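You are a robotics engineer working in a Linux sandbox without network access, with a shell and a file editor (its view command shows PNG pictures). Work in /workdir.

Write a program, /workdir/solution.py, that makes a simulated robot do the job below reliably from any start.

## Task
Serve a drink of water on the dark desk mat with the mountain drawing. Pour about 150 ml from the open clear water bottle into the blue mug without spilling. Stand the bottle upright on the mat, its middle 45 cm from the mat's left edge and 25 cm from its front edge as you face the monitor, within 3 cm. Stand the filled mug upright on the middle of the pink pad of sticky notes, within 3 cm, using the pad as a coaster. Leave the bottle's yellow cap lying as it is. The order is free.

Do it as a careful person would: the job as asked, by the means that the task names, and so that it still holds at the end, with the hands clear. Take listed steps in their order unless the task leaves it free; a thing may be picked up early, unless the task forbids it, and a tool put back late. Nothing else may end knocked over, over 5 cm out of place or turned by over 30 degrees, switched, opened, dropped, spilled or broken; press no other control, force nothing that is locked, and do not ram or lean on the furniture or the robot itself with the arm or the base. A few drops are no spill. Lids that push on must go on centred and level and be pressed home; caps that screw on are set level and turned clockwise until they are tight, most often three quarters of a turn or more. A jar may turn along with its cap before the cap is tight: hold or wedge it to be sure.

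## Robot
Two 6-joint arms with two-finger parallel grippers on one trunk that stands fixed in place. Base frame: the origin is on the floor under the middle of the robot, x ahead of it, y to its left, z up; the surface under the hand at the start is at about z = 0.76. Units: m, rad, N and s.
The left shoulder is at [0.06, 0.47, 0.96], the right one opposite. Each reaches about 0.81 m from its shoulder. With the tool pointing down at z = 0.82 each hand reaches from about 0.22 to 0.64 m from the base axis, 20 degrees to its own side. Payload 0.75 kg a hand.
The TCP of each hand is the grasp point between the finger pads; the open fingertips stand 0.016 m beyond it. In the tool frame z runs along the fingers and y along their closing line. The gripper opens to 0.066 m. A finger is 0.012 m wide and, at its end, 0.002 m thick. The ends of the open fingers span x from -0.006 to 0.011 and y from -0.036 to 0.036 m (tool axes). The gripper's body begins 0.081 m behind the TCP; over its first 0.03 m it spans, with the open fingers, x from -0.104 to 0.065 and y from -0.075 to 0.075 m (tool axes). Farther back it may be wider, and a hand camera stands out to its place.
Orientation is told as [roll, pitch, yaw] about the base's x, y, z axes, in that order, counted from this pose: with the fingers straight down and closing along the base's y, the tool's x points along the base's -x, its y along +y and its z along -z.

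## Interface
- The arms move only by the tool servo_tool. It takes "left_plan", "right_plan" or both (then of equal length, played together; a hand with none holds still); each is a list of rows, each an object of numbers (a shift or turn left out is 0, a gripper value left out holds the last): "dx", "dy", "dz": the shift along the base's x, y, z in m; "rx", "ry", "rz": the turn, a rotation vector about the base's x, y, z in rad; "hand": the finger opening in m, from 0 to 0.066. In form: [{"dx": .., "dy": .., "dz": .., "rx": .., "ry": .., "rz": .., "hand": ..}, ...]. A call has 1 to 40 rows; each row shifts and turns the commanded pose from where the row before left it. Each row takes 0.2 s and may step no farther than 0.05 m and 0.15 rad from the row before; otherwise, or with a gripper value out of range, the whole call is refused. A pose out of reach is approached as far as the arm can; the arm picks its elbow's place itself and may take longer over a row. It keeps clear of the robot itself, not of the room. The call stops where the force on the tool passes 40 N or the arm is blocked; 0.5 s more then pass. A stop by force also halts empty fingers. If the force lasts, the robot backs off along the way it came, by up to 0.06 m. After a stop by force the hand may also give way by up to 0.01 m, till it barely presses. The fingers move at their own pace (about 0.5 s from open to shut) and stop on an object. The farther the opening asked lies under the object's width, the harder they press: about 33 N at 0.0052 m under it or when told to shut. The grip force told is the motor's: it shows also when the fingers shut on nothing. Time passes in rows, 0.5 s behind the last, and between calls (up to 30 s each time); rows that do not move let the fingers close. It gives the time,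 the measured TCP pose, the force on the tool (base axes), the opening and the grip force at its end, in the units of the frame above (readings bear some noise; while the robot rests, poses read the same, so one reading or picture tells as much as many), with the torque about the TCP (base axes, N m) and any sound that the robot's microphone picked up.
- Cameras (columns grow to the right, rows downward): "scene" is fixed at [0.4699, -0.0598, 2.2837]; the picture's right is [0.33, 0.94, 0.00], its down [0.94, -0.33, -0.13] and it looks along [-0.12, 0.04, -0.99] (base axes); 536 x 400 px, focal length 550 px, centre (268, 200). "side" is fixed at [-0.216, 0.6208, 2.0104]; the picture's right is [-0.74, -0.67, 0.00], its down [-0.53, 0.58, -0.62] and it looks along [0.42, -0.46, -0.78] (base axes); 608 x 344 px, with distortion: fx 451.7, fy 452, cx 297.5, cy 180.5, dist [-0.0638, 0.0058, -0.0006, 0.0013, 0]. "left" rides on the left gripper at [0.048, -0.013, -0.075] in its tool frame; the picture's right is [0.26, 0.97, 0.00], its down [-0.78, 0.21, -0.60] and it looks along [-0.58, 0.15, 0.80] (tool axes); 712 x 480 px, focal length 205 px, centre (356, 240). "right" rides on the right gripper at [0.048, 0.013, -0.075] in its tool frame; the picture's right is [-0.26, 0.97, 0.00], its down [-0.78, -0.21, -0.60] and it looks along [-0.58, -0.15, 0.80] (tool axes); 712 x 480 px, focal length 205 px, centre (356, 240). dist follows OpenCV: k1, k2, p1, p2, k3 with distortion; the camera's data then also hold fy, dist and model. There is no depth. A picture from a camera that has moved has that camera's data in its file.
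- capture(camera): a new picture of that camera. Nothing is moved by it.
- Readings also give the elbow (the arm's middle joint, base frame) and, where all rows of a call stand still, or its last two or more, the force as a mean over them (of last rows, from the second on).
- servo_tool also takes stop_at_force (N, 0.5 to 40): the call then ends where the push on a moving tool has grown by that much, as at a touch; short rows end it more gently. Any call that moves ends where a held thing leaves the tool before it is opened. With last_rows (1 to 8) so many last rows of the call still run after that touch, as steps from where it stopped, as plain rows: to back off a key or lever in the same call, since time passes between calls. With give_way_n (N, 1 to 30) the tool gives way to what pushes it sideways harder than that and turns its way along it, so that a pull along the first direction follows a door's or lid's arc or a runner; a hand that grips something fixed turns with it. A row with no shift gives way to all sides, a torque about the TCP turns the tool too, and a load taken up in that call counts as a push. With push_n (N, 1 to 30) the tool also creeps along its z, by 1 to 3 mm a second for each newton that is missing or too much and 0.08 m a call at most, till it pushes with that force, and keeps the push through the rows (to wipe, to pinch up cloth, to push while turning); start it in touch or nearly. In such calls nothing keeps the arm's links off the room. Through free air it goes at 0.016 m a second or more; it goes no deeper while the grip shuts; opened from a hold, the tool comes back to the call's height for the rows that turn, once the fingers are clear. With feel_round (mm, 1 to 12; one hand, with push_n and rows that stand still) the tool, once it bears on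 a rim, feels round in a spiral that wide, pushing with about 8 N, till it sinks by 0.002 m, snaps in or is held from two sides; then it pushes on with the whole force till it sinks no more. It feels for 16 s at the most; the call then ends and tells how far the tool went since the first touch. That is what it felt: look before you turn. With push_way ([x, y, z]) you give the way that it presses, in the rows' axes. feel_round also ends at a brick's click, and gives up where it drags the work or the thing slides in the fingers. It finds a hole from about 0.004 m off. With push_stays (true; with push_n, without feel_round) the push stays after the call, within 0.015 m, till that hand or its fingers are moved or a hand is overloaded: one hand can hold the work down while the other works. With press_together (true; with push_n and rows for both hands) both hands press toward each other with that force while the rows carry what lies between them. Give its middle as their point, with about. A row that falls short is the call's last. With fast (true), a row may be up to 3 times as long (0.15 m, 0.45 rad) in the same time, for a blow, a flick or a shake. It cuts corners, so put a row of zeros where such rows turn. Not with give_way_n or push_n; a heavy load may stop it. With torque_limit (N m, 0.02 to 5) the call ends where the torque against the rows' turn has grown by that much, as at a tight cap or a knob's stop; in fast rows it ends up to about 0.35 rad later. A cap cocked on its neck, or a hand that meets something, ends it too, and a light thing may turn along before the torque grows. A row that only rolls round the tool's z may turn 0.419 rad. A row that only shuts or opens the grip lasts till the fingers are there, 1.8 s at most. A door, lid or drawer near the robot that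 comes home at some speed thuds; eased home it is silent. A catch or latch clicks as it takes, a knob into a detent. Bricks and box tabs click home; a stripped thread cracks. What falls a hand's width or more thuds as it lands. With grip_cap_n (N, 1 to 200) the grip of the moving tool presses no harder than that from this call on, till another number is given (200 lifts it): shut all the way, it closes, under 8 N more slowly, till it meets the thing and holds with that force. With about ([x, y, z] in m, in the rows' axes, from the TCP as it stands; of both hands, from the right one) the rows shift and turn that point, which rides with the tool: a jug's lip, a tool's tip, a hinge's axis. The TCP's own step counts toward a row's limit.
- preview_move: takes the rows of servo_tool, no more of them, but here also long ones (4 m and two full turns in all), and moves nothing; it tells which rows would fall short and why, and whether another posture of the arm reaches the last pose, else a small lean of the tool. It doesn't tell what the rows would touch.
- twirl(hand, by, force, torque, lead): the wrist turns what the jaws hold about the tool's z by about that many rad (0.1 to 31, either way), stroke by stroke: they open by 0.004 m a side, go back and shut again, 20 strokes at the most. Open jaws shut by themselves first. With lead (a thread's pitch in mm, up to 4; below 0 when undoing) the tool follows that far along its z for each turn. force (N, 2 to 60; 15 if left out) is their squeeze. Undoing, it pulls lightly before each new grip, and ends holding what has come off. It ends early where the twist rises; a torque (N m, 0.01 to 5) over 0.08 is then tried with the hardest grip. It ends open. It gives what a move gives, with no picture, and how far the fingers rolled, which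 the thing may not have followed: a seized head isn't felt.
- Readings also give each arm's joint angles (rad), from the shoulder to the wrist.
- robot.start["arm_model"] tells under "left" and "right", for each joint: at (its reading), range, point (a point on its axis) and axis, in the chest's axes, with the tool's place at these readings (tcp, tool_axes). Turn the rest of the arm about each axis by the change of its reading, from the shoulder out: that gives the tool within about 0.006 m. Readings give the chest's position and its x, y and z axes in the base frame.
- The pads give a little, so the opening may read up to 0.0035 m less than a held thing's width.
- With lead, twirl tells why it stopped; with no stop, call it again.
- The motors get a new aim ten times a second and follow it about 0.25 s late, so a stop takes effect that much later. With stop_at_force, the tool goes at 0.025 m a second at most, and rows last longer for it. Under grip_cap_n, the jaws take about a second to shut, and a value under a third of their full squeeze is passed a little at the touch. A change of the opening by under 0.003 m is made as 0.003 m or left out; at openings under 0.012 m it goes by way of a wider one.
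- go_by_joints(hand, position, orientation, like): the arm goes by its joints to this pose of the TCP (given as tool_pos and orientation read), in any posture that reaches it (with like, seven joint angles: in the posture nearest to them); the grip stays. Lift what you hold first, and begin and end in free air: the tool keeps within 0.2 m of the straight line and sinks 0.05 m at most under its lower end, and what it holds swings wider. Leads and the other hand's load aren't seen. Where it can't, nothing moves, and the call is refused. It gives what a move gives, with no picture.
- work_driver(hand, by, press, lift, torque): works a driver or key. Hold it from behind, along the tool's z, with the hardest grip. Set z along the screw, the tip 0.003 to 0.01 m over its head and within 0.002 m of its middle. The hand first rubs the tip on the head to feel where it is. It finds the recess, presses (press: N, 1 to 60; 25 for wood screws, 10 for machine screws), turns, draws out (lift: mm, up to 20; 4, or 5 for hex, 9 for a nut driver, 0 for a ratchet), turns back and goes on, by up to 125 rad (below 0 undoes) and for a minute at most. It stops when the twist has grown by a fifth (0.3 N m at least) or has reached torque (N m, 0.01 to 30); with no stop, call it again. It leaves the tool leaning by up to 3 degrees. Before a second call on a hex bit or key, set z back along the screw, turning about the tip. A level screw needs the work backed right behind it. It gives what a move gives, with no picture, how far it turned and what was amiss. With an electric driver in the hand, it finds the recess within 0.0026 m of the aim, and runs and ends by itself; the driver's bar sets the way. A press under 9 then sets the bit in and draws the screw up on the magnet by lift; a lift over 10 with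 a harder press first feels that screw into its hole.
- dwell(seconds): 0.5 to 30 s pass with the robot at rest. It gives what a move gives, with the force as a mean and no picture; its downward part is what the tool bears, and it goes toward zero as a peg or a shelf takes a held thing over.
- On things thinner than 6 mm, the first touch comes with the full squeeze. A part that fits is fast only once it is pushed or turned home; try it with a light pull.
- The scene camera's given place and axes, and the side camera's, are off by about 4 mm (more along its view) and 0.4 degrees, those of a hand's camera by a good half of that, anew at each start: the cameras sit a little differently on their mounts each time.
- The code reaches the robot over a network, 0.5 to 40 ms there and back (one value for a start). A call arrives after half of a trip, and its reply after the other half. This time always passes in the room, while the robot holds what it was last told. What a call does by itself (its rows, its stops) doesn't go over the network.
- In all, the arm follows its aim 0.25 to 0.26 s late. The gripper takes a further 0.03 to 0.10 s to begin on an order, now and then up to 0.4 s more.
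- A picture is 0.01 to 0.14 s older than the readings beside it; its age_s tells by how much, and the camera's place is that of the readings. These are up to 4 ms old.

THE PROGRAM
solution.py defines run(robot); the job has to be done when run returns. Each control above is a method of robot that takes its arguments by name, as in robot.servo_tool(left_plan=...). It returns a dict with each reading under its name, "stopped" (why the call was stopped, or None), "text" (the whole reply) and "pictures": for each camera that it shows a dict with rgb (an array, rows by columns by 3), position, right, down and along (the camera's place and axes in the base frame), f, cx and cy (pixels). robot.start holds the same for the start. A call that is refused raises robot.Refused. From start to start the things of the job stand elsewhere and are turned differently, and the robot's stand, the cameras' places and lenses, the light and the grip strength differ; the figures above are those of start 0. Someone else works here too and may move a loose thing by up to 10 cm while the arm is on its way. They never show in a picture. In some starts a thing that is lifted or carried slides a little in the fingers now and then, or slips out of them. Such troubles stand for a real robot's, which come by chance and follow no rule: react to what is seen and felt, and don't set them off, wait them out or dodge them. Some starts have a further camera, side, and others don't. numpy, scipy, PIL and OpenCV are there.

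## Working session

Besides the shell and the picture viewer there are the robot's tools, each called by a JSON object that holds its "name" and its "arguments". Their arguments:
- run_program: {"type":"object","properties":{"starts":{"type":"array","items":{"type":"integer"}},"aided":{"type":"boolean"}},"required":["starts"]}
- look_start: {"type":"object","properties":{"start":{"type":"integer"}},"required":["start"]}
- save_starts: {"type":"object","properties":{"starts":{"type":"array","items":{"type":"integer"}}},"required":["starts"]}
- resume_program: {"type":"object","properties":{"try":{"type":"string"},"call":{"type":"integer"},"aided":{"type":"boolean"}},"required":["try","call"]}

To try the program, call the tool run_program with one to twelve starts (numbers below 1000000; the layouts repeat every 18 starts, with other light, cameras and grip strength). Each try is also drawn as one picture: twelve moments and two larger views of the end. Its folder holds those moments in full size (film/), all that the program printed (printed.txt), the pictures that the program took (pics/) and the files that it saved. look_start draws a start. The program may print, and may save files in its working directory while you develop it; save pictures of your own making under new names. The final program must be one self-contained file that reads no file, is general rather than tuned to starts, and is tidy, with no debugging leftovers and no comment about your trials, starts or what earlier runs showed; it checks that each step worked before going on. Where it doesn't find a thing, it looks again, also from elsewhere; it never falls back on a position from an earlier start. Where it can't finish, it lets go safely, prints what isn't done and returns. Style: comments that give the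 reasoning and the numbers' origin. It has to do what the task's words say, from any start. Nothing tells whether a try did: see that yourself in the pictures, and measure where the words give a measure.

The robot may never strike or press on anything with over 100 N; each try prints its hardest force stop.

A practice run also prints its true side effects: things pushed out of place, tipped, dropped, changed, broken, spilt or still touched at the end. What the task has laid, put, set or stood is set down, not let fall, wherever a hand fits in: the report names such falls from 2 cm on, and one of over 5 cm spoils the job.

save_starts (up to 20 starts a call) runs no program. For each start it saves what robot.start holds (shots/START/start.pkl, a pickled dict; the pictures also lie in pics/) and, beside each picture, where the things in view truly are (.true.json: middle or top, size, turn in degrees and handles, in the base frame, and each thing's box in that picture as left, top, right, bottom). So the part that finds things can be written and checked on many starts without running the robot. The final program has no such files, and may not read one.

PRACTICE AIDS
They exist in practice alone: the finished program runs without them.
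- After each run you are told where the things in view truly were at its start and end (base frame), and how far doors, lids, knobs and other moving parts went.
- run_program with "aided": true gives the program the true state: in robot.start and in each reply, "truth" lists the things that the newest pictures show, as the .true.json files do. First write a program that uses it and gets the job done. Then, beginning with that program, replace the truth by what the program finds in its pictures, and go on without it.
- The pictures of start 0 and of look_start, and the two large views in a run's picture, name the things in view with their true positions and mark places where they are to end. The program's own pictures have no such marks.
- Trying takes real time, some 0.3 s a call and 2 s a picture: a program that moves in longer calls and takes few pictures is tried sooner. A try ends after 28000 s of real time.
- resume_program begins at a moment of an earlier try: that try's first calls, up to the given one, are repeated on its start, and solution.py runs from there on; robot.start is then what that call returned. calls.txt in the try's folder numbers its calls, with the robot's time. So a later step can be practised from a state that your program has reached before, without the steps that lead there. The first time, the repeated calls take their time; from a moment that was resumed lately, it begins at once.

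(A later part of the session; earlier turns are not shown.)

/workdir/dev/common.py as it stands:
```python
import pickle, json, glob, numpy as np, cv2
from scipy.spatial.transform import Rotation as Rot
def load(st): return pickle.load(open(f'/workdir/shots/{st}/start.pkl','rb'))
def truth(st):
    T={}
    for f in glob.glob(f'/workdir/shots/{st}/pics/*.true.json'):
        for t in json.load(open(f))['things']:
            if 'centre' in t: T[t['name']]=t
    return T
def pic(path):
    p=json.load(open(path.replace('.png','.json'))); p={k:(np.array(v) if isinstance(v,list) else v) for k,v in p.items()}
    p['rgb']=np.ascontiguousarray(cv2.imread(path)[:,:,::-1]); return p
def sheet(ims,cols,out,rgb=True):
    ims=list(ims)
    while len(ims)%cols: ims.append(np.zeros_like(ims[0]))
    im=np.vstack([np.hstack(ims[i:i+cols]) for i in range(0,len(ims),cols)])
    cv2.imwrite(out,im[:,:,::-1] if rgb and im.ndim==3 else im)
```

View /workdir/runs/006_start8/film.png

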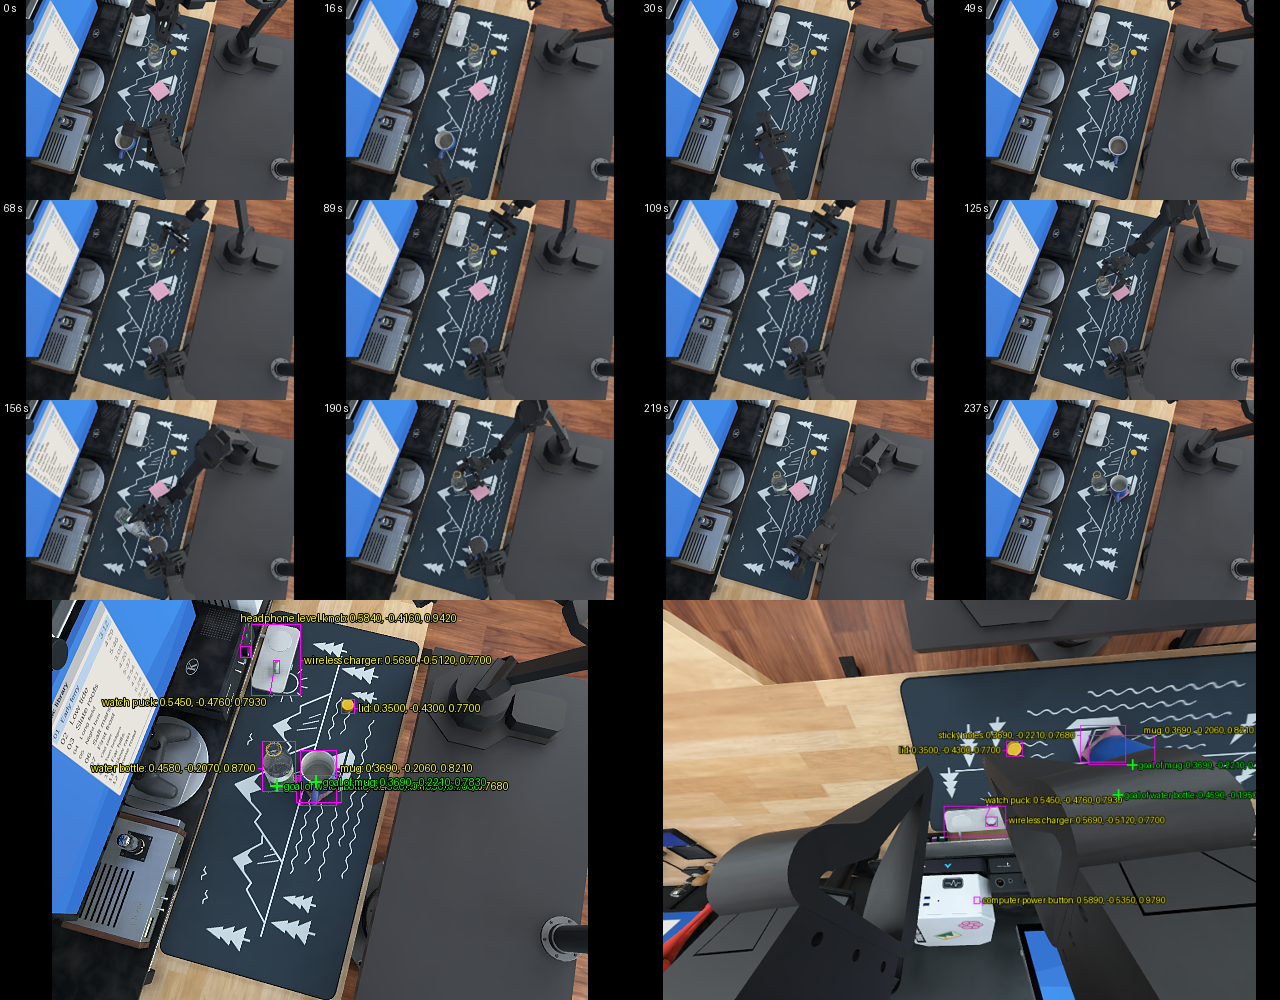

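```bash
cd /workdir/runs/006_start8; cat > ../../dev/show.sh <<'E'
#!/bin/sh
# show.sh run from to : condensed log
grep -v -E "\]   follow +$|find_cap|-----$|set_opening" $1/out.txt | awk -v a=$2 -v b=$3 '{n=substr($0,2,3)+0; if(n>=a&&n<=b)print}' | sed -E "s/'water bottle'/B/; s/'mug'/M/; s/, 'sticky notes'.*//; s/ F \[[^]]*\]//; s/\.0([],])/\1/g; s/ +/ /g" | cut -c1-170
E
chmod +x ../../dev/show.sh; ../../dev/show.sh . 76 230 | grep -v -E "find_pad|find_bottle|truth|plan_route"; tail -1 out.txt; ls pics | grep right.png | head -20
```

```text
[ 76 101.4] locate span 3 [ 2.2 -0.8 -4. ] [ 0.2 -0.2 0. ] (0.6s)
[ 76 101.4] look left offs [ 1.3 -1.6 -0.9 -2.4 1.3 2.7] q [-51.9 97.2 114.2 7.2 51.7 -12.4] (0.6s)
[ 77 104] move left to [289.2 66.6 954.9] err(tool) [ 2.4 -0.9 4.1] rot [-0. 0.6 -0.1] w 0.0659 sl [ 2. 27. 8. 7. 5. 5.] 
[ 78 104] locate span 3 [-2. 0.7 4.9] [-0.1 0.2 0.1] (0.6s)
[ 78 104] look left offs [ 1.1 -0.9 -1. -2.6 2.1 2.7] q [-64.3 73.3 97.6 12.4 35.3 -21.6] (0.6s)
[ 78 104] find_mug [302.3 30. 763. ] q 0.99 
[ 78 104] fit_rim [303. 28.9 763. ] q 0.75 
[ 79 108.7] move right to [ 352.7 -469.7 902. ] err(tool) [ 0.4 1. -1.3] rot [ 0.4 -1.1 1.6] w 0.0659 sl [ 2. 14. 8. 2. 6. 2.] 
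[ 80 108.7] locate span 3 [ 2.4 35.2 -0.9] [-0. 0.1 0.2] (0.3s)
[ 80 108.7] look right offs [-2.9 -0.4 0.1 4. -0.1 -0.8] q [ -30.8 62.1 130.7 -106.6 -79.8 23.4] (0.3s)
[ 80 108.7] fit_label foot [ 411.4 -346.2 763. ] d [-0.7 -2.1 0. ] dtilt [ 0. 0. -0.] q 0.54 (0.3s)
[ 81 110.8] move right to [ 381.9 -408.5 853. ] err(tool) [ 1.3 1. -0.6] rot [-0.5 0.6 -0.2] w 0.0659 sl [ 2. 14. 8. 2. 6. 2.] 
[ 82 111.5] move right to [ 381.9 -408.5 853. ] err(tool) [ 0.2 -1.4 1. ] rot [-0. 0.1 -0.1] w 0.0659 sl [ 2. 14. 8. 2. 6. 2.] 
[ 83 112.2] move right to [ 381.9 -408.5 853. ] err(tool) [-0.1 1.1 0.4] rot [-0. -0.2 0.3] w 0.0659 sl [ 2. 14. 6. 2. 6. 2.] 
[ 84 113] move right to [ 381.9 -408.5 853. ] err(tool) [0.5 2. 0.1] rot [-0.2 -0. 0.4] w 0.0659 sl [ 2. 14. 6. 2. 7. 2.] 
[ 85 113] locate span 3 [-1. 0.4 0.4] [-0.2 0.2 0.1] 
[ 85 113] look right offs [-2.9 -0.1 0.3 3.9 0.1 -0.7] q [-22.3 50.8 127.1 -97.6 -75.4 14.9] (0.3s)
[ 85 113] fit_label foot [ 411.5 -346.3 763.1] d [ 0. -0.1 0.1] dtilt [ 0. -0. 0.] q 0.43 (0.3s)
[ 86 114.6] move right to [ 396.9 -377. 853. ] err(tool) [ 0.7 -0.9 -1.5] rot [ 0.1 0.3 -0.4] w 0.0659 sl [ 4. 14. 6. 4. 7. 2.] 
[ 87 114.6] locate span 3 [-0.7 0.3 0.3] [-0. 0. -0.1] 
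[ 87 114.6] look right offs [-2.8 -0. 0.5 4. 0.2 -0.7] q [-15.2 50.7 126.2 -90.5 -73.5 14.8] (0.3s)
[ 87 114.6] fit_label foot [ 411.4 -346.4 763.1] d [-0.1 -0.1 0.1] dtilt [-0. 0. 0.] q 0.43 (0.3s)
[ 88 116.8] move right to [ 411.8 -345.5 853. ] err(tool) [ 0.1 -0.4 1.2] rot [ 0. 0.2 -0.2] w 0.0659 sl [ 4. 14. 6. 4. 7. 2.] 
[ 89 118.2] take right width 0.0601 foot(tool) [87.1 1. 20.9] 
[ 90 119.5] follow load [ 408.7 -345.3 783.6] tilt 0.6 
[ 90 119.5] move right to [ 413.2 -344.5 877.6] err(tool) [4.2 2.1 1.4] rot [-0.8 0.2 0.3] w 0.0601 sl [ 4. 20. 8. 0. 7. 2.] 
[ 91 119.5] fit_label foot [ 412.8 -342.4 784.3] d [4.1 2.8 0.7] dtilt [ 1.6 -1.6 -0. ] q 0.37 (0.3s)
[ 91 119.5] fit_label foot [ 412.9 -342.4 784.3] d [ 4.4 2.9 12.7] dtilt [ 1.6 -1.7 -0. ] q 0.37 (0.3s)
[ 92 120.9] follow load [ 410.4 -346.1 787.8] tilt 0.2 
[ 92 120.9] move right to [ 413.2 -344.5 877.6] err(tool) [0.1 1. 0.1] rot [-0.3 0.2 -0.1] w 0.0601 sl [ 4. 20. 8. 3. 7. 2.] 
[ 93 120.9] find_mug [302.2 29.9 763. ] q 0.33 
[ 94 120.9] locate span 3 [ 1. -3.7 0.6] [-0.4 -0.3 -0.2] (0.6s)
[ 94 120.9] look left offs [ 1. -1.3 -1.6 -2.5 1.7 2.7] q [-64.3 73.3 97.6 12.4 35.3 -21.6] (0.7s)
[ 94 120.9] find_mug [302.3 30. 763. ] q 1.00 
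[ 94 120.9] fit_rim [303.2 28.9 763. ] q 0.68 
[ 95 124.8] follow load [ 420.8 -196.3 781.9] tilt 1.5 
[ 95 124.8] move right to [ 424.9 -188.7 878.5] err(tool) [ 7.9 -0.5 -1.8] rot [0.3 1.4 0.1] w 0.0601 sl [ 4. 20. 8. 3. 7. 2.] 
[ 96 124.8] find_mug [302.2 29.9 763. ] q 0.34 
[ 97 128] follow load [436.1 -38.7 782.7] tilt 0.8 
[ 97 128] move right to [437.4 -33.4 879.5] err(tool) [ 7.6 -1.5 0.2] rot [ 0.3 0.7 -0.3] w 0.0601 sl [ 4. 20. 8. 3. 7. 2.] 
[ 98 128] fit_label foot [440.1 -36.9 783.2] d [4. 1.8 0.5] dtilt [ 1. -1.7 0. ] q 0.32 (0.3s)
[ 98 128] fit_label foot [440. -37. 783.1] d [ 4. 1.9 12.5] dtilt [ 0.9 -1.6 0. ] q 0.32 (0.3s)
[ 99 132.8] follow load [487.4 -56.1 823.9] tilt 57.9 
[ 99 132.8] move right to [418.9 -24.4 869.9] err(tool) [-1.5 -1.9 1. ] rot [-2. -1.6 -0.5] w 0.0601 sl [ 4. 20. 8. 3. 7. 2.] 
[100 132.8] fit_rim [303.1 29.1 763. ] q 0.82 
[100 132.8] fit_ring foot [485.1 -57.7 822.6] d [-2.2 -1.5 -1.3] dtilt [0. 0. 0.] q 0.42 
[100 132.8] water_in_mug None 
[101 133.6] follow load [486.5 -59.9 820.8] tilt 58.5 
[101 133.6] move right to [419.9 -23.5 870.6] err(tool) [1.3 1. 0. ] rot [-0.2 -0.1 -0.5] w 0.0601 sl [ 4. 20. 8. 3. 7. 2.] 
[102 133.6] fit_rim [303.1 29.1 763. ] q 0.84 
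[102 133.6] fit_ring foot [484.5 -60.2 820.6] d [-2. -0.4 -0.2] dtilt [-0. 0. -0.] q 0.47 
[102 133.6] water_in_mug None 
[103 134.4] follow load [487.1 -59.7 822.3] tilt 59.3 
[103 134.4] move right to [421.2 -23.4 869.3] err(tool) [-0.2 -0.2 0.3] rot [-0. 0. 0.1] w 0.0601 sl [ 4. 20. 8. 3. 7. 2.] 
[104 134.4] fit_rim [303.3 29.1 763. ] q 0.82 
[104 134.4] fit_ring foot [486.5 -60. 822.3] d [-0.6 -0.3 -0.1] dtilt [-0. -0. -0.] q 0.46 
[104 134.4] water_in_mug None 
[105 135.2] follow load [488.6 -60.1 823.3] tilt 60.9 
[105 135.2] move right to [421.9 -23.4 868.1] err(tool) [-0.4 -0.3 0.3] rot [ 0.3 -0. 0.2] w 0.0601 sl [ 4. 20. 8. 3. 7. 2.] 
[106 135.2] fit_rim [303.3 29.1 763. ] q 0.80 
[106 135.2] fit_ring foot [489.1 -61.6 822.3] d [ 0.5 -1.5 -1. ] dtilt [ 0. -0. 0.] q 0.47 
[106 135.2] water_in_mug None 
[107 136.1] follow load [490.1 -60.5 825.6] tilt 62.5 
[107 136.1] move right to [422. -22.9 867.5] err(tool) [-1.1 -1.3 0.2] rot [ 0.1 -0.2 -0. ] w 0.0601 sl [ 4. 20. 8. 3. 7. 2.] 
[108 136.1] fit_rim [303.4 29.1 762.9] q 0.78 
[108 136.1] fit_ring foot [489.7 -60.9 825.3] d [-0.4 -0.4 -0.3] dtilt [-0. -0. -0.] q 0.49 
[108 136.1] water_in_mug None 
[109 136.9] follow load [490.7 -61.2 823.8] tilt 63.8 
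[109 136.9] move right to [423. -23. 867.] err(tool) [-0.6 1.8 -0.2] rot [-0.4 -0.3 0.1] w 0.0601 sl [ 4. 20. 8. 3. 7. 2.] 
[110 136.9] fit_rim [303.3 29. 762.9] q 0.78 
[110 136.9] fit_ring foot [489.3 -60.4 824.6] d [-1.3 0.9 0.8] dtilt [-0. 0. -0.] q 0.47 
[110 136.9] water_in_mug None 
[111 137.7] follow load [495.6 -66. 826.5] tilt 65.7 
[111 137.7] move right to [424.4 -23.9 865.9] err(tool) [ 3.3 -0.8 -0.1] rot [ 0.1 0.4 -0.2] w 0.0601 sl [ 2. 20. 8. 3. 7. 2.] 
[112 137.7] fit_rim [303.2 29.1 762.9] q 0.88 
[112 137.7] fit_ring foot [496.4 -66.7 826.2] d [ 0.8 -0.7 -0.3] dtilt [ 0. 0. -0.] q 0.50 
[112 137.7] water_in_mug None 
[113 138.6] follow load [496. -64.8 827.9] tilt 66.6 
[113 138.6] move right to [424.5 -23.8 865.4] err(tool) [ 1.6 -0.9 0.4] rot [0.1 0.3 0.4] w 0.0601 sl [ 3. 20. 8. 3. 7. 2.] 
[114 138.6] fit_rim [303.4 29. 762.9] q 0.80 
[114 138.6] fit_ring foot [496. -65. 828.2] d [-0. -0.1 0.3] dtilt [ 0. 0. -0.] q 0.49 
[114 138.6] water_in_mug None 
[115 139.4] follow load [496.1 -62.7 830.7] tilt 68.6 
[115 139.4] move right to [425.4 -24.1 865.4] err(tool) [-1.3 0.3 0.3] rot [-0.2 -0.5 -0.1] w 0.0601 sl [ 3. 20. 8. 0. 7. 2.] 
[116 139.4] fit_rim [303.5 29.1 762.9] q 0.80 
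[116 139.4] fit_ring foot [495.8 -62.1 830.9] d [-0.4 0.6 0.2] dtilt [-0. -0. -0.] q 0.46 
[116 139.4] water_in_mug None 
[117 140.2] follow load [497.8 -64.1 834.8] tilt 70.5 
[117 140.2] move right to [426.3 -24.7 866.8] err(tool) [-1.2 0.3 0.4] rot [ 0. -0.1 -0.5] w 0.0601 sl [ 3. 20. 8. 1. 7. 2.] 
[118 140.2] fit_rim [303.5 29. 762.9] q 0.80 
[118 140.2] fit_ring foot [498.6 -64.7 835.2] d [ 0.8 -0.6 0.4] dtilt [0. 0. 0.] q 0.48 
[118 140.2] water_in_mug None 
[119 141.1] follow load [500.5 -66.2 838.2] tilt 71.3 
[119 141.1] move right to [426.6 -24.8 868.1] err(tool) [ 0.7 -1.2 0.5] rot [0.3 0. 0.3] w 0.0601 sl [ 2. 20. 8. 1. 7. 2.] 
[120 141.1] fit_rim [303.5 29. 762.9] q 0.78 
[120 141.1] fit_ring foot [500. -65.8 839. ] d [-0.5 0.4 0.7] dtilt [0. 0. 0.] q 0.47 
[120 141.1] water_in_mug None 
[121 142] follow load [500.1 -67.2 840. ] tilt 73.2 
[121 142] move right to [427.4 -25.2 869.3] err(tool) [ 0.3 1.9 -0.7] rot [-0.3 0.1 -0.3] w 0.0601 sl [ 2. 20. 8. 1. 7. 2.] 
[122 142] fit_rim [303.5 29. 762.9] q 0.80 
[122 142] fit_ring foot [499.3 -66.5 841.1] d [-0.8 0.7 1.1] dtilt [-0. -0. -0.] q 0.47 
[122 142] water_in_mug None 
[123 142.8] follow load [500.9 -67.8 844. ] tilt 74.1 
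[123 142.8] move right to [428.4 -25.9 870.2] err(tool) [-0. 0.8 -0.9] rot [-0. 0.1 0.4] w 0.0601 sl [ 2. 20. 8. 1. 7. 2.] 
[124 142.8] fit_rim [303.5 29. 762.9] q 0.81 
[124 142.8] fit_ring foot [500.6 -67.7 844.6] d [-0.2 0.1 0.6] dtilt [-0. 0. -0.] q 0.49 
[124 142.8] water_in_mug None 
[125 143.6] follow load [503.8 -67.4 851.3] tilt 76.2 
[125 143.6] move right to [429. -26.1 871.5] err(tool) [ 0. -2.1 0.5] rot [ 0.4 -0.1 -0.1] w 0.0601 sl [ 2. 20. 8. 0. 7. 2.] 
[126 143.6] fit_rim [303.5 29. 762.9] q 0.82 
[126 143.6] fit_ring foot [504.7 -68.4 850.6] d [ 0.9 -1. -0.7] dtilt [-0. -0. -0.] q 0.48 
[126 143.6] water_in_mug None 
[127 144.5] follow load [504.3 -67. 852.3] tilt 77.7 
[127 144.5] move right to [428.9 -25.8 874.2] err(tool) [0. 1.5 0.8] rot [-0.2 -0.3 -0.2] w 0.0601 sl [ 2. 20. 8. 0. 7. 2.] 
[128 144.5] fit_rim [303.6 29. 762.9] q 0.81 
[128 144.5] fit_ring foot [503.5 -67.1 852.7] d [-0.8 -0.1 0.4] dtilt [0. 0. 0.] q 0.51 
[128 144.5] water_in_mug None 
[129 145.3] follow load [504.6 -67.7 856.1] tilt 79.1 
[129 145.3] move right to [429.6 -26. 876.3] err(tool) [-0.1 2.2 0.4] rot [-0.2 -0.2 -0.1] w 0.0601 sl [ 2. 20. 8. 0. 7. 2.] 
[130 145.3] fit_rim [303.6 29. 762.9] q 0.80 
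[130 145.3] fit_ring foot [505.2 -68.8 855.6] d [ 0.6 -1.1 -0.6] dtilt [-0. -0. -0.] q 0.52 
[130 145.3] water_in_mug None 
[131 146.1] follow load [505.3 -68.4 863.5] tilt 80.6 
[131 146.1] move right to [429.5 -25.5 878.9] err(tool) [-0.2 -0.6 0.1] rot [ 0.2 -0.2 0. ] w 0.0601 sl [ 2. 20. 8. 0. 7. 2.] 
[132 146.1] fit_rim [303.6 29. 762.9] q 0.78 
[132 146.1] fit_ring foot [506.2 -69.4 863.3] d [ 0.9 -1. -0.2] dtilt [-0. -0. 0.] q 0.53 
[132 146.1] water_in_mug None 
[133 146.9] follow load [505.5 -69.2 867. ] tilt 81.8 
[133 146.9] move right to [429.2 -25.1 881.4] err(tool) [ 0.1 0.1 -0.5] rot [-0.1 -0.2 0.1] w 0.0601 sl [ 2. 20. 8. 0. 7. 2.] 
[134 146.9] fit_rim [303.7 28.9 762.9] q 0.79 
[134 146.9] fit_ring foot [505.3 -68.7 867.3] d [-0.2 0.5 0.3] dtilt [-0. -0. 0.] q 0.52 
[134 146.9] water_in_mug None 
[135 147.8] follow load [506.2 -69. 872.4] tilt 83.5 
[135 147.8] move right to [429.4 -25.4 883.5] err(tool) [-0.1 -0.4 -0. ] rot [-0.1 -0.1 0. ] w 0.0601 sl [ 2. 20. 8. 0. 7. 2.] 
[136 147.8] fit_rim [303.6 28.9 762.9] q 0.80 
[136 147.8] fit_ring foot [505.4 -68.8 872.7] d [-0.7 0.2 0.3] dtilt [ 0. 0. -0.] q 0.54 
[136 147.8] water_in_mug 25.240144427562957 
[137 148.6] follow load [505.8 -68.7 876.8] tilt 84.4 
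[137 148.6] move right to [429.7 -25.5 884.5] err(tool) [-0.9 -2.3 -0.1] rot [ 0.4 -0.1 -0.1] w 0.0601 sl [ 2. 20. 8. 0. 7. 2.] 
[138 148.6] fit_rim [303.7 28.9 762.9] q 0.79 
[138 148.6] fit_ring foot [506.1 -69.3 876.6] d [ 0.3 -0.5 -0.2] dtilt [0. 0. 0.] q 0.56 
[138 148.6] water_in_mug 47.67582836317446 
[139 149.4] follow load [506. -70.2 874.6] tilt 84.3 
[139 149.4] move right to [429.6 -25.3 884.6] err(tool) [ 0.3 -0.3 -0.3] rot [-0.2 0.4 -0.2] w 0.0601 sl [ 2. 20. 8. 0. 4. 2.] 
[140 149.4] fit_rim [303.7 28.9 762.9] q 0.81 
[140 149.4] fit_ring foot [506.7 -70.5 874.5] d [ 0.7 -0.3 -0.1] dtilt [-0. 0. -0.] q 0.55 
[140 149.4] water_in_mug 71.98115262675358 
[141 150.3] follow load [506.8 -68.6 876. ] tilt 84.3 
[141 150.3] move right to [429.3 -25.1 884.7] err(tool) [-0.3 -1.7 0.9] rot [-0. 0.1 -0.1] w 0.0601 sl [ 2. 20. 8. 1. 4. 2.] 
[142 150.3] fit_rim [303.7 28.9 762.9] q 0.82 
[142 150.3] fit_ring foot [507.1 -68.7 875.7] d [ 0.3 -0.1 -0.2] dtilt [-0. 0. -0.] q 0.58 
[142 150.3] water_in_mug 79.4597139386241 
[143 151.1] follow load [507. -68.3 878.5] tilt 84.0 
[143 151.1] move right to [429.1 -25.1 884.8] err(tool) [-0.5 -4.6 1. ] rot [ 0.9 -0. 0.4] w 0.0601 sl [ 2. 20. 8. 1. 4. 2.] 
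[144 151.1] fit_rim [303.7 28.9 762.9] q 0.84 
[144 151.1] fit_ring foot [507.3 -68.5 878.6] d [ 0.4 -0.2 0.1] dtilt [-0. -0. 0.] q 0.54 
[144 151.1] water_in_mug 86.9382752504946 
[145 151.9] follow load [505.9 -70.6 874.2] tilt 84.8 
[145 151.9] move right to [428.9 -24.9 885.9] err(tool) [ 0.8 2.1 -1.7] rot [-0.4 -0.3 -0. ] w 0.0601 sl [ 2. 20. 8. 1. 4. 4.] 
[146 151.9] fit_rim [303.7 28.9 762.9] q 0.78 
[146 151.9] fit_ring foot [505.2 -70. 874.5] d [-0.7 0.6 0.3] dtilt [ 0. 0. -0.] q 0.58 
[146 151.9] water_in_mug 88.80791557846223 
[147 152.8] follow load [506.8 -70.2 876.3] tilt 85.4 
[147 152.8] move right to [429.1 -25.2 886.9] err(tool) [ 1.2 2.1 -0.3] rot [-0.4 -0. 0.1] w 0.0601 sl [ 2. 20. 8. 3. 4. 4.] 
[148 152.8] fit_rim [303.7 28.8 762.9] q 0.82 
[148 152.8] fit_ring foot [506.7 -70.7 876.1] d [-0.1 -0.4 -0.2] dtilt [0. 0. 0.] q 0.57 
[148 152.8] water_in_mug 101.89539787423561 
[149 153.6] follow load [506.8 -68.1 881.4] tilt 86.7 
[149 153.6] move right to [429. -24.9 888.2] err(tool) [-0.4 0.1 1.2] rot [ 0.1 -0. -0.4] w 0.0601 sl [ 2. 20. 8. 3. 4. 4.] 
[150 153.6] fit_rim [303.7 28.8 762.8] q 0.77 
[150 153.6] fit_ring foot [506. -67.7 882.1] d [-0.7 0.4 0.7] dtilt [0. 0. 0.] q 0.59 
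[150 153.6] water_in_mug 111.24359951407375 
[151 154.4] follow load [505.7 -68.5 880.1] tilt 86.3 
[151 154.4] move right to [429.4 -25.2 887.8] err(tool) [-0.8 0.9 0.2] rot [-0. -0. 0.] w 0.0601 sl [ 2. 20. 9. 3. 4. 4.] 
[152 154.4] fit_rim [303.8 28.8 762.8] q 0.78 
[152 154.4] fit_ring foot [506. -68.6 879.9] d [ 0.2 -0.1 -0.1] dtilt [0. 0. 0.] q 0.57 
[152 154.4] water_in_mug 126.20072213781475 
[153 155.2] follow load [504.9 -69.5 877.8] tilt 86.0 
[153 155.2] move right to [429.4 -25.2 887.9] err(tool) [-0.7 2.7 -1. ] rot [-0.4 -0. 0.2] w 0.0601 sl [ 2. 20. 9. 3. 4. 4.] 
[154 155.2] fit_rim [303.8 28.8 762.8] q 0.78 
[154 155.2] fit_ring foot [504.9 -69.7 877.8] d [-0. -0.1 0. ] dtilt [-0. -0. 0.] q 0.58 
[154 155.2] water_in_mug 133.67928344968527 
[155 156.3] follow load [501.3 -68.8 845.9] tilt 72.8 
[155 156.3] move right to [427.4 -24.1 867.9] err(tool) [ 0. -5.8 -0.6] rot [ 0.9 0.7 -0.3] w 0.0601 sl [ 2. 20. 9. 3. 4. 4.] 
[156 161.6] follow load [431.4 -36.3 789.1] tilt 1.7 
[156 161.6] move right to [439.9 -30.2 878.6] err(tool) [ 1.1 2.8 -0.3] rot [2. 1.6 1. ] w 0.0601 sl [ 2. 20. 9. 3. 4. 4.] 
[157 161.6] fit_rim [303.9 28.7 762.8] q 0.86 
[157 161.6] water_in_mug 133.67928344968527 
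[157 161.6] PRINT The mug holds 134 ml.
[158 161.6] fit_label foot [437.3 -30.6 788.8] d [ 5.9 5.7 -0.3] dtilt [ 1.6 -1.2 -0. ] q 0.33 (0.3s)
[158 161.6] fit_label foot [437.3 -30.6 788.8] d [ 6.2 6. 11.7] dtilt [ 1.6 -1.3 -0. ] q 0.34 (0.3s)
[159 166.8] follow load [487.6 -60. 821.2] tilt 57.7 
[159 166.8] move right to [419. -25.3 868. ] err(tool) [ 1.4 -0.7 -0.9] rot [-1.8 -1. -0.2] w 0.0601 sl [ 2. 20. 9. 3. 4. 4.] 
[160 166.8] fit_rim [304. 28.6 762.8] q 0.88 
[160 166.8] fit_ring foot [484.6 -62.5 819.6] d [-3. -2.5 -1.6] dtilt [-0. -0. -0.] q 0.41 
[160 166.8] water_in_mug 133.67928344968527 
[161 169.2] follow load [508. -66.2 867. ] tilt 82.3 
[161 169.2] move right to [428.6 -28.1 880.6] err(tool) [-0.2 1.3 2.4] rot [-0.6 -0.9 -0.2] w 0.0601 sl [ 2. 20. 9. 3. 4. 4.] 
[162 169.2] fit_rim [304. 28.6 762.8] q 0.86 
[162 169.2] fit_ring foot [506. -68.1 867.1] d [-2. -2. 0.2] dtilt [-0. -0. 0.] q 0.58 
[162 169.2] water_in_mug 133.67928344968527 
[163 170] follow load [506.3 -69.5 869.1] tilt 82.7 
[163 170] move right to [429.6 -27.1 880.5] err(tool) [ 0. -0.3 0.1] rot [ 0.1 0.1 -0.4] w 0.0601 sl [ 2. 20. 9. 3. 4. 4.] 
[164 170] fit_rim [304. 28.6 762.9] q 0.87 
[164 170] fit_ring foot [505.3 -70.4 869.4] d [-1.1 -0.9 0.2] dtilt [-0. -0. -0.] q 0.58 
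[164 170] water_in_mug 135.54892377765287 
[165 170.8] follow load [504.6 -68.7 870.1] tilt 83.1 
[165 170.8] move right to [430.2 -26.7 881.5] err(tool) [-1.7 0.7 -1. ] rot [-0.2 -0.3 -0.1] w 0.0601 sl [ 2. 20. 9. 1. 4. 4.] 
[166 170.8] fit_rim [304. 28.5 762.9] q 0.83 
[166 170.8] fit_ring foot [504.1 -68.9 870.6] d [-0.5 -0.2 0.5] dtilt [-0. -0. 0.] q 0.60 
[166 170.8] water_in_mug 135.54892377765287 
[167 171.6] follow load [508.4 -68.3 875.1] tilt 83.6 
[167 171.6] move right to [430.6 -26.6 882.3] err(tool) [ 0.4 -2.8 1.7] rot [ 0.5 -0.3 0.2] w 0.0601 sl [ 2. 20. 6. 1. 4. 4.] 
[168 171.6] fit_rim [304. 28.5 762.9] q 0.87 
[168 171.6] fit_ring foot [508.3 -68.6 875.3] d [-0.1 -0.3 0.2] dtilt [-0. -0. -0.] q 0.57 
[168 171.6] water_in_mug 135.54892377765287 
[169 172.4] follow load [507.8 -70.1 875.9] tilt 84.5 
[169 172.4] move right to [430.6 -26.5 883.4] err(tool) [ 1. -1. 0.7] rot [ 0.1 0.2 -0.1] w 0.0601 sl [ 2. 20. 7. 1. 4. 4.] 
[170 172.4] fit_rim [304. 28.5 762.9] q 0.88 
[170 172.4] fit_ring foot [507.8 -70.8 875.3] d [ 0. -0.7 -0.5] dtilt [ 0. 0. -0.] q 0.58 
[170 172.4] water_in_mug 133.67928344968527 
[171 173.2] follow load [507.2 -70.1 878.2] tilt 85.2 
[171 173.2] move right to [430.5 -26.1 884.8] err(tool) [ 0.7 -1.1 -0.1] rot [ 0.4 -0.1 0.1] w 0.0601 sl [ 2. 20. 7. 0. 0. 4.] 
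[172 173.2] fit_rim [304. 28.5 762.9] q 0.87 
[172 173.2] fit_ring foot [507.3 -70.2 878.1] d [ 0.1 -0.2 -0. ] dtilt [ 0. -0. 0.] q 0.61 
[172 173.2] water_in_mug 135.54892377765287 
[173 174.1] follow load [505.8 -68.5 882.4] tilt 86.1 
[173 174.1] move right to [430.3 -26. 886. ] err(tool) [-1.5 -2.6 0.1] rot [ 0.4 -0.1 -0.2] w 0.0601 sl [ 2. 20. 7. 0. 2. 4.] 
[174 174.1] fit_rim [304.1 28.5 762.9] q 0.84 
[174 174.1] fit_ring foot [506.4 -69.3 881.8] d [ 0.6 -0.8 -0.6] dtilt [ 0. -0. 0.] q 0.60 
[174 174.1] water_in_mug 143.0274850895234 
[175 175.3] follow load [499.2 -68.7 839.7] tilt 71.7 
[175 175.3] move right to [427.6 -24.5 866.6] err(tool) [-0. -1.3 -1.6] rot [0.4 0.6 0.2] w 0.0601 sl [ 2. 20. 7. 0. 2. 4.] 
[176 180.4] follow load [433.7 -38. 787.9] tilt 1.9 
[176 180.4] move right to [439.5 -30.2 878.2] err(tool) [2.3 0.6 0.1] rot [1.9 1.9 0.8] w 0.0601 sl [ 2. 20. 7. 0. 2. 4.] 
[177 180.4] fit_rim [304.1 28.4 762.9] q 0.89 
[177 180.4] water_in_mug 139.28820443358813 
[177 180.4] PRINT The mug holds 139 ml.
[178 180.4] find_mug [302.2 29.9 763. ] q 0.29 
[179 183.8] follow load [ 455.1 -209.9 796.4] tilt 0.5 
[179 183.8] move right to [ 458.7 -208.5 876.4] err(tool) [-8.7 1.6 -0.2] rot [-0.2 -0.5 -0.3] w 0.0601 sl [ 2. 20. 7. 0. 2. 4.] 
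[180 183.8] fit_label foot [ 462. -205.2 796.1] d [ 6.8 4.8 -0.3] dtilt [ 1.2 -2. 0. ] q 0.32 (0.3s)
[180 183.8] fit_label foot [ 462. -205.2 796.1] d [ 6.8 4.7 11.7] dtilt [ 1.2 -2. 0. ] q 0.32 (0.3s)
[181 185.8] follow load [ 451.5 -213.9 770.6] tilt 0.2 
[181 185.8] move right to [ 454.9 -211.4 860.8] err(tool) [ 2. 1.3 -1.8] rot [0.3 0.2 0. ] w 0.0601 sl [ 2. 20. 7. 0. 2. 4.] 
[182 186.5] follow load [ 453.5 -212.7 771.5] tilt 0.6 
[182 186.5] move right to [ 454.9 -211.4 860.8] err(tool) [ 0.6 -0.3 0. ] rot [-0.1 0.1 0.5] w 0.0601 sl [ 2. 20. 7. 0. 1. 0.] 
[183 187.3] follow load [ 453.3 -213.3 767.5] tilt 0.7 
[184 188] follow load [ 453.7 -213.4 764.3] tilt 0.5 
[185 188.7] follow load [ 455.4 -211.6 764.4] tilt 0.6 
[186 189.4] follow load [ 457.7 -209.7 764.3] tilt 1.2 
[188 192.7] move right to [ 411.1 -263.5 849.1] err(tool) [-5. 0.1 0.7] rot [-0.3 -0.6 -0. ] w 0.0659 sl [ 2. 20. 7. 0. 1. 0.] 
[189 197.3] move right to [ 370. -610. 1060.] err(tool) [3.2 1.3 1.8] rot [ 0.1 0.7 -0.5] w 0.0659 sl [ 2. 20. 7. 0. 1. 0.] 
[190 201.2] move left to [ 240. 550. 1060.] err(tool) [-2.6 -1.2 -9.2] rot [ 1.9 -1.1 0.4] w 0.0659 sl [ 2. 27. 8. 7. 5. 5.] 
[191 201.2] find_mug [302.2 29.9 763. ] q 1.05 
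[191 201.2] fit_rim [302.3 30. 763. ] q 0.63 
[191 201.2] find_handle 96.0 
[191 201.2] carry_mug right pitch 90.0 side -1.0 az 79.1->84.2 to [ 361.1 -224.6 773. ] merit 12.5
[194 209.3] move right to [ 259.1 -118.4 962.9] err(tool) [3.6 0.4 0.9] rot [ 1.5 -0.6 0.2] w 0.0299 sl [ 2. 20. 7. 0. 1. 0.] 
[195 209.3] find_mug [302.2 29.9 763. ] q 1.05 
[195 209.3] fit_rim [302.2 30.2 763. ] q 0.61 
[196 209.3] locate span 3 [-10.6 -2.2 -1.6] [-0.6 0.5 0.5] (0.5s)
[196 209.3] look right offs [-1.7 0.8 2.1 4.2 0.2 -0. ] q [63.6 68.9 84.6 -4.3 72.9 1.5] (0.5s)
[197 211.8] move right to [266.2 36.9 931. ] err(tool) [ 1. -1.3 4.6] rot [-0.2 0.1 0.3] w 0.0299 sl [ 2. 20. 7. 0. 1. 0.] 
[198 211.8] locate span 3 [-1.1 -4.2 -2.8] [-0.2 -0.1 0. ] (0.3s)
[198 211.8] look right offs [-1.7 2. 4.7 4. -1.2 -0.1] q [ 69.3 35.2 36.5 -3.9 87.3 -11.2] (0.3s)
[198 211.8] find_mug [302.3 30. 763. ] q 0.83 
[198 211.8] fit_rim [302.5 31.1 763. ] q 0.56 
[199 213.5] move right to [266.4 38. 876. ] err(tool) [ 0.1 0.4 -1.8] rot [ 0. 0.1 -0.2] w 0.0299 sl [ 2. 20. 7. 0. 1. 0.] 
[200 213.5] locate span 3 [ 0.9 0.8 -0.8] [ 0.1 -0.1 -0.1] (0.3s)
[200 213.5] look right offs [-1.7 1.7 4.4 4. -1.2 0. ] q [ 69.6 32.2 39.8 -4.1 80.8 -11.3] (0.3s)
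[200 213.5] find_mug [302.3 30. 763. ] q 0.70 
[200 213.5] fit_rim [302.8 31. 763. ] q 0.58 
[201 215] move right to [266.7 37.9 841. ] err(tool) [ 1.7 1.5 -0.2] rot [ 0. -0. -0.2] w 0.0299 sl [ 2. 20. 7. 0. 1. 0.] 
[202 215.7] move right to [266.7 37.9 841. ] err(tool) [-0.2 -0.9 1.7] rot [-0. 0. -0.] w 0.0299 sl [ 2. 20. 6. 0. 2. 0.] 
[203 216.7] take right width 0.0054 foot(tool) [ 1. -36.7 76.4] 
[204 218] follow load [302.7 27.2 775.3] tilt 1.0 
[204 218] move right to [267.1 38.5 864.5] err(tool) [ 1.9 -0.9 12.6] rot [-0.2 1. 0.7] w 0.0050 sl [ 2. 28. 6. 0. 2. 0.] 
[205 218] locate span 3 [-0.1 0.6 -0.7] [-0.1 -0.1 0. ] (0.3s)
[205 218] look right offs [-1.7 1.5 4.2 3.8 -1.1 0.1] q [ 69.4 30.2 41.1 -3.8 78.8 -11.5] (0.3s)
[205 218] fit_held_mug foot [302.1 31.1 774.1] d [-0.8 3.6 -0.6] dtilt [ 3.5 1.4 -0. ] q 0.35 
[206 219.3] follow load [301.2 30.6 785.3] tilt 0.5 
[206 219.3] move right to [266.1 39.6 863.8] err(tool) [0.6 0.9 2.4] rot [-0.5 0. -0.2] w 0.0050 sl [ 2. 28. 6. 4. 2. 0.] 
[208 221.9] follow load [328.4 -77.7 802.8] tilt 0.9 
[208 221.9] move right to [291. -74.8 866.8] err(tool) [ -3. -0.3 -12.1] rot [ 0.1 -0.8 0.6] w 0.0050 sl [ 2. 28. 6. 4. 2. 0.] 
[210 225] follow load [ 362.3 -226. 804.4] tilt 1.1 
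[210 225] move right to [ 324.8 -223.7 873.8] err(tool) [-1.6 -0.3 -6.6] rot [-0.1 -1.1 -0.1] w 0.0050 sl [ 2. 28. 6. 4. 2. 0.] 
[212 225] locate span 3 [7.1 3.2 4.8] [ 0.3 0.1 -0.3] (0.5s)
[212 225] look right offs [-2.2 0.9 2.1 4.2 0.1 -0.4] q [ 46.3 66.7 97.2 -7. 58.5 -38. ] (0.5s)
[212 225] fit_held_mug foot [ 367.6 -226.9 808.8] d [-1.7 -4.6 -0.5] dtilt [-2.6 1. 0. ] q 0.35 
[213 227.2] follow load [ 359.6 -232.1 780.1] tilt 0.7 
[213 227.2] move right to [ 325.2 -222.7 858. ] err(tool) [2.3 1.6 1.5] rot [-0.4 0.6 -0.4] w 0.0050 sl [ 3. 27. 6. 4. 2. 0.] 
[214 227.9] follow load [ 361.7 -229.5 780.1] tilt 0.1 
[214 227.9] move right to [ 325.2 -222.7 858. ] err(tool) [0.2 0.4 1.8] rot [-0. 0. -0.3] w 0.0050 sl [ 3. 27. 6. 4. 2. 0.] 
[215 228.7] follow load [ 361.8 -229. 777.9] tilt 0.3 
[216 229.4] follow load [ 361.7 -230.3 774.1] tilt 0.2 
[217 230.1] follow load [ 362.8 -229.5 773.9] tilt 0.3 
[218 230.9] follow load [ 363.9 -228.6 773.5] tilt 0.7 
[220 233.7] move right to [ 326. -222.4 933. ] err(tool) [-3.2 -2.4 -7.5] rot [ 0.6 -1.4 0.1] w 0.0302 sl [ 3. 27. 6. 4. 2. 0.] 
[221 236.9] move right to [ 240. -550. 1060.] err(tool) [-1.3 3.2 -0.7] rot [ 0.1 0.2 -0.2] w 0.0302 sl [ 3. 27. 6. 4. 2. 0.] 
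[222 236.9] find_mug [ 364.2 -232.1 763. ] q 0.71 
[222 236.9] fit_rim [ 364.7 -232.5 763. ] q 0.72 
[222 236.9] find_mug [ 364.7 -228.5 773. ] q 0.72 
[222 236.9] fit_rim [ 363.7 -229.5 773. ] q 0.66 
[222 236.9] find_handle 96.0 
[222 236.9] PRINT Done: the drink is served.
[222 236.9] wall 479.7818398475647 cpu 33.867214648 {'wall_servo_tool': 352, 'wall_capture': 90, 'wall_go_by_joints': 6}
[222  236.9] wall 479.7818398475647 cpu 33.867214648 {'wall_servo_tool': 352, 'wall_capture': 90, 'wall_go_by_joints': 6}
000_right.png
007_right.png
008_right.png
060_right.png
062_right.png
068_right.png
080_right.png
092_right.png
097_right.png
100_right.png
104_right.png
112_right.png
176_right.png
200_right.png
218_right.png
220_right.png
222_right.png
227_right.png
234_right.png
```

```bash
cd /workdir/dev; cat >> common.py <<'E'
def runlog(run):
    """log entries, and pictures by call number"""
    d=glob.glob(f'/workdir/runs/{run}*')[0]; L=pickle.load(open(d+'/log.pkl','rb'))
    ns=[int(l.split()[0]) for l in open(d+'/calls.txt') if 'capture' in l]
    fs=sorted(f for f in glob.glob(d+'/pics/*.png') if not f.split('/')[-1].startswith('000'))
    assert len(ns)==len(fs),(len(ns),len(fs))
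    return d,L,dict(zip(ns,fs))
E
python - <<'E'
from common import *
d,L,P=runlog('006_start8')
sheet([pic(P[n])['rgb'] for n in (53,55,60,87,91,146)],2,'/workdir/v/a.png')
E
```

```text
(no output)
```

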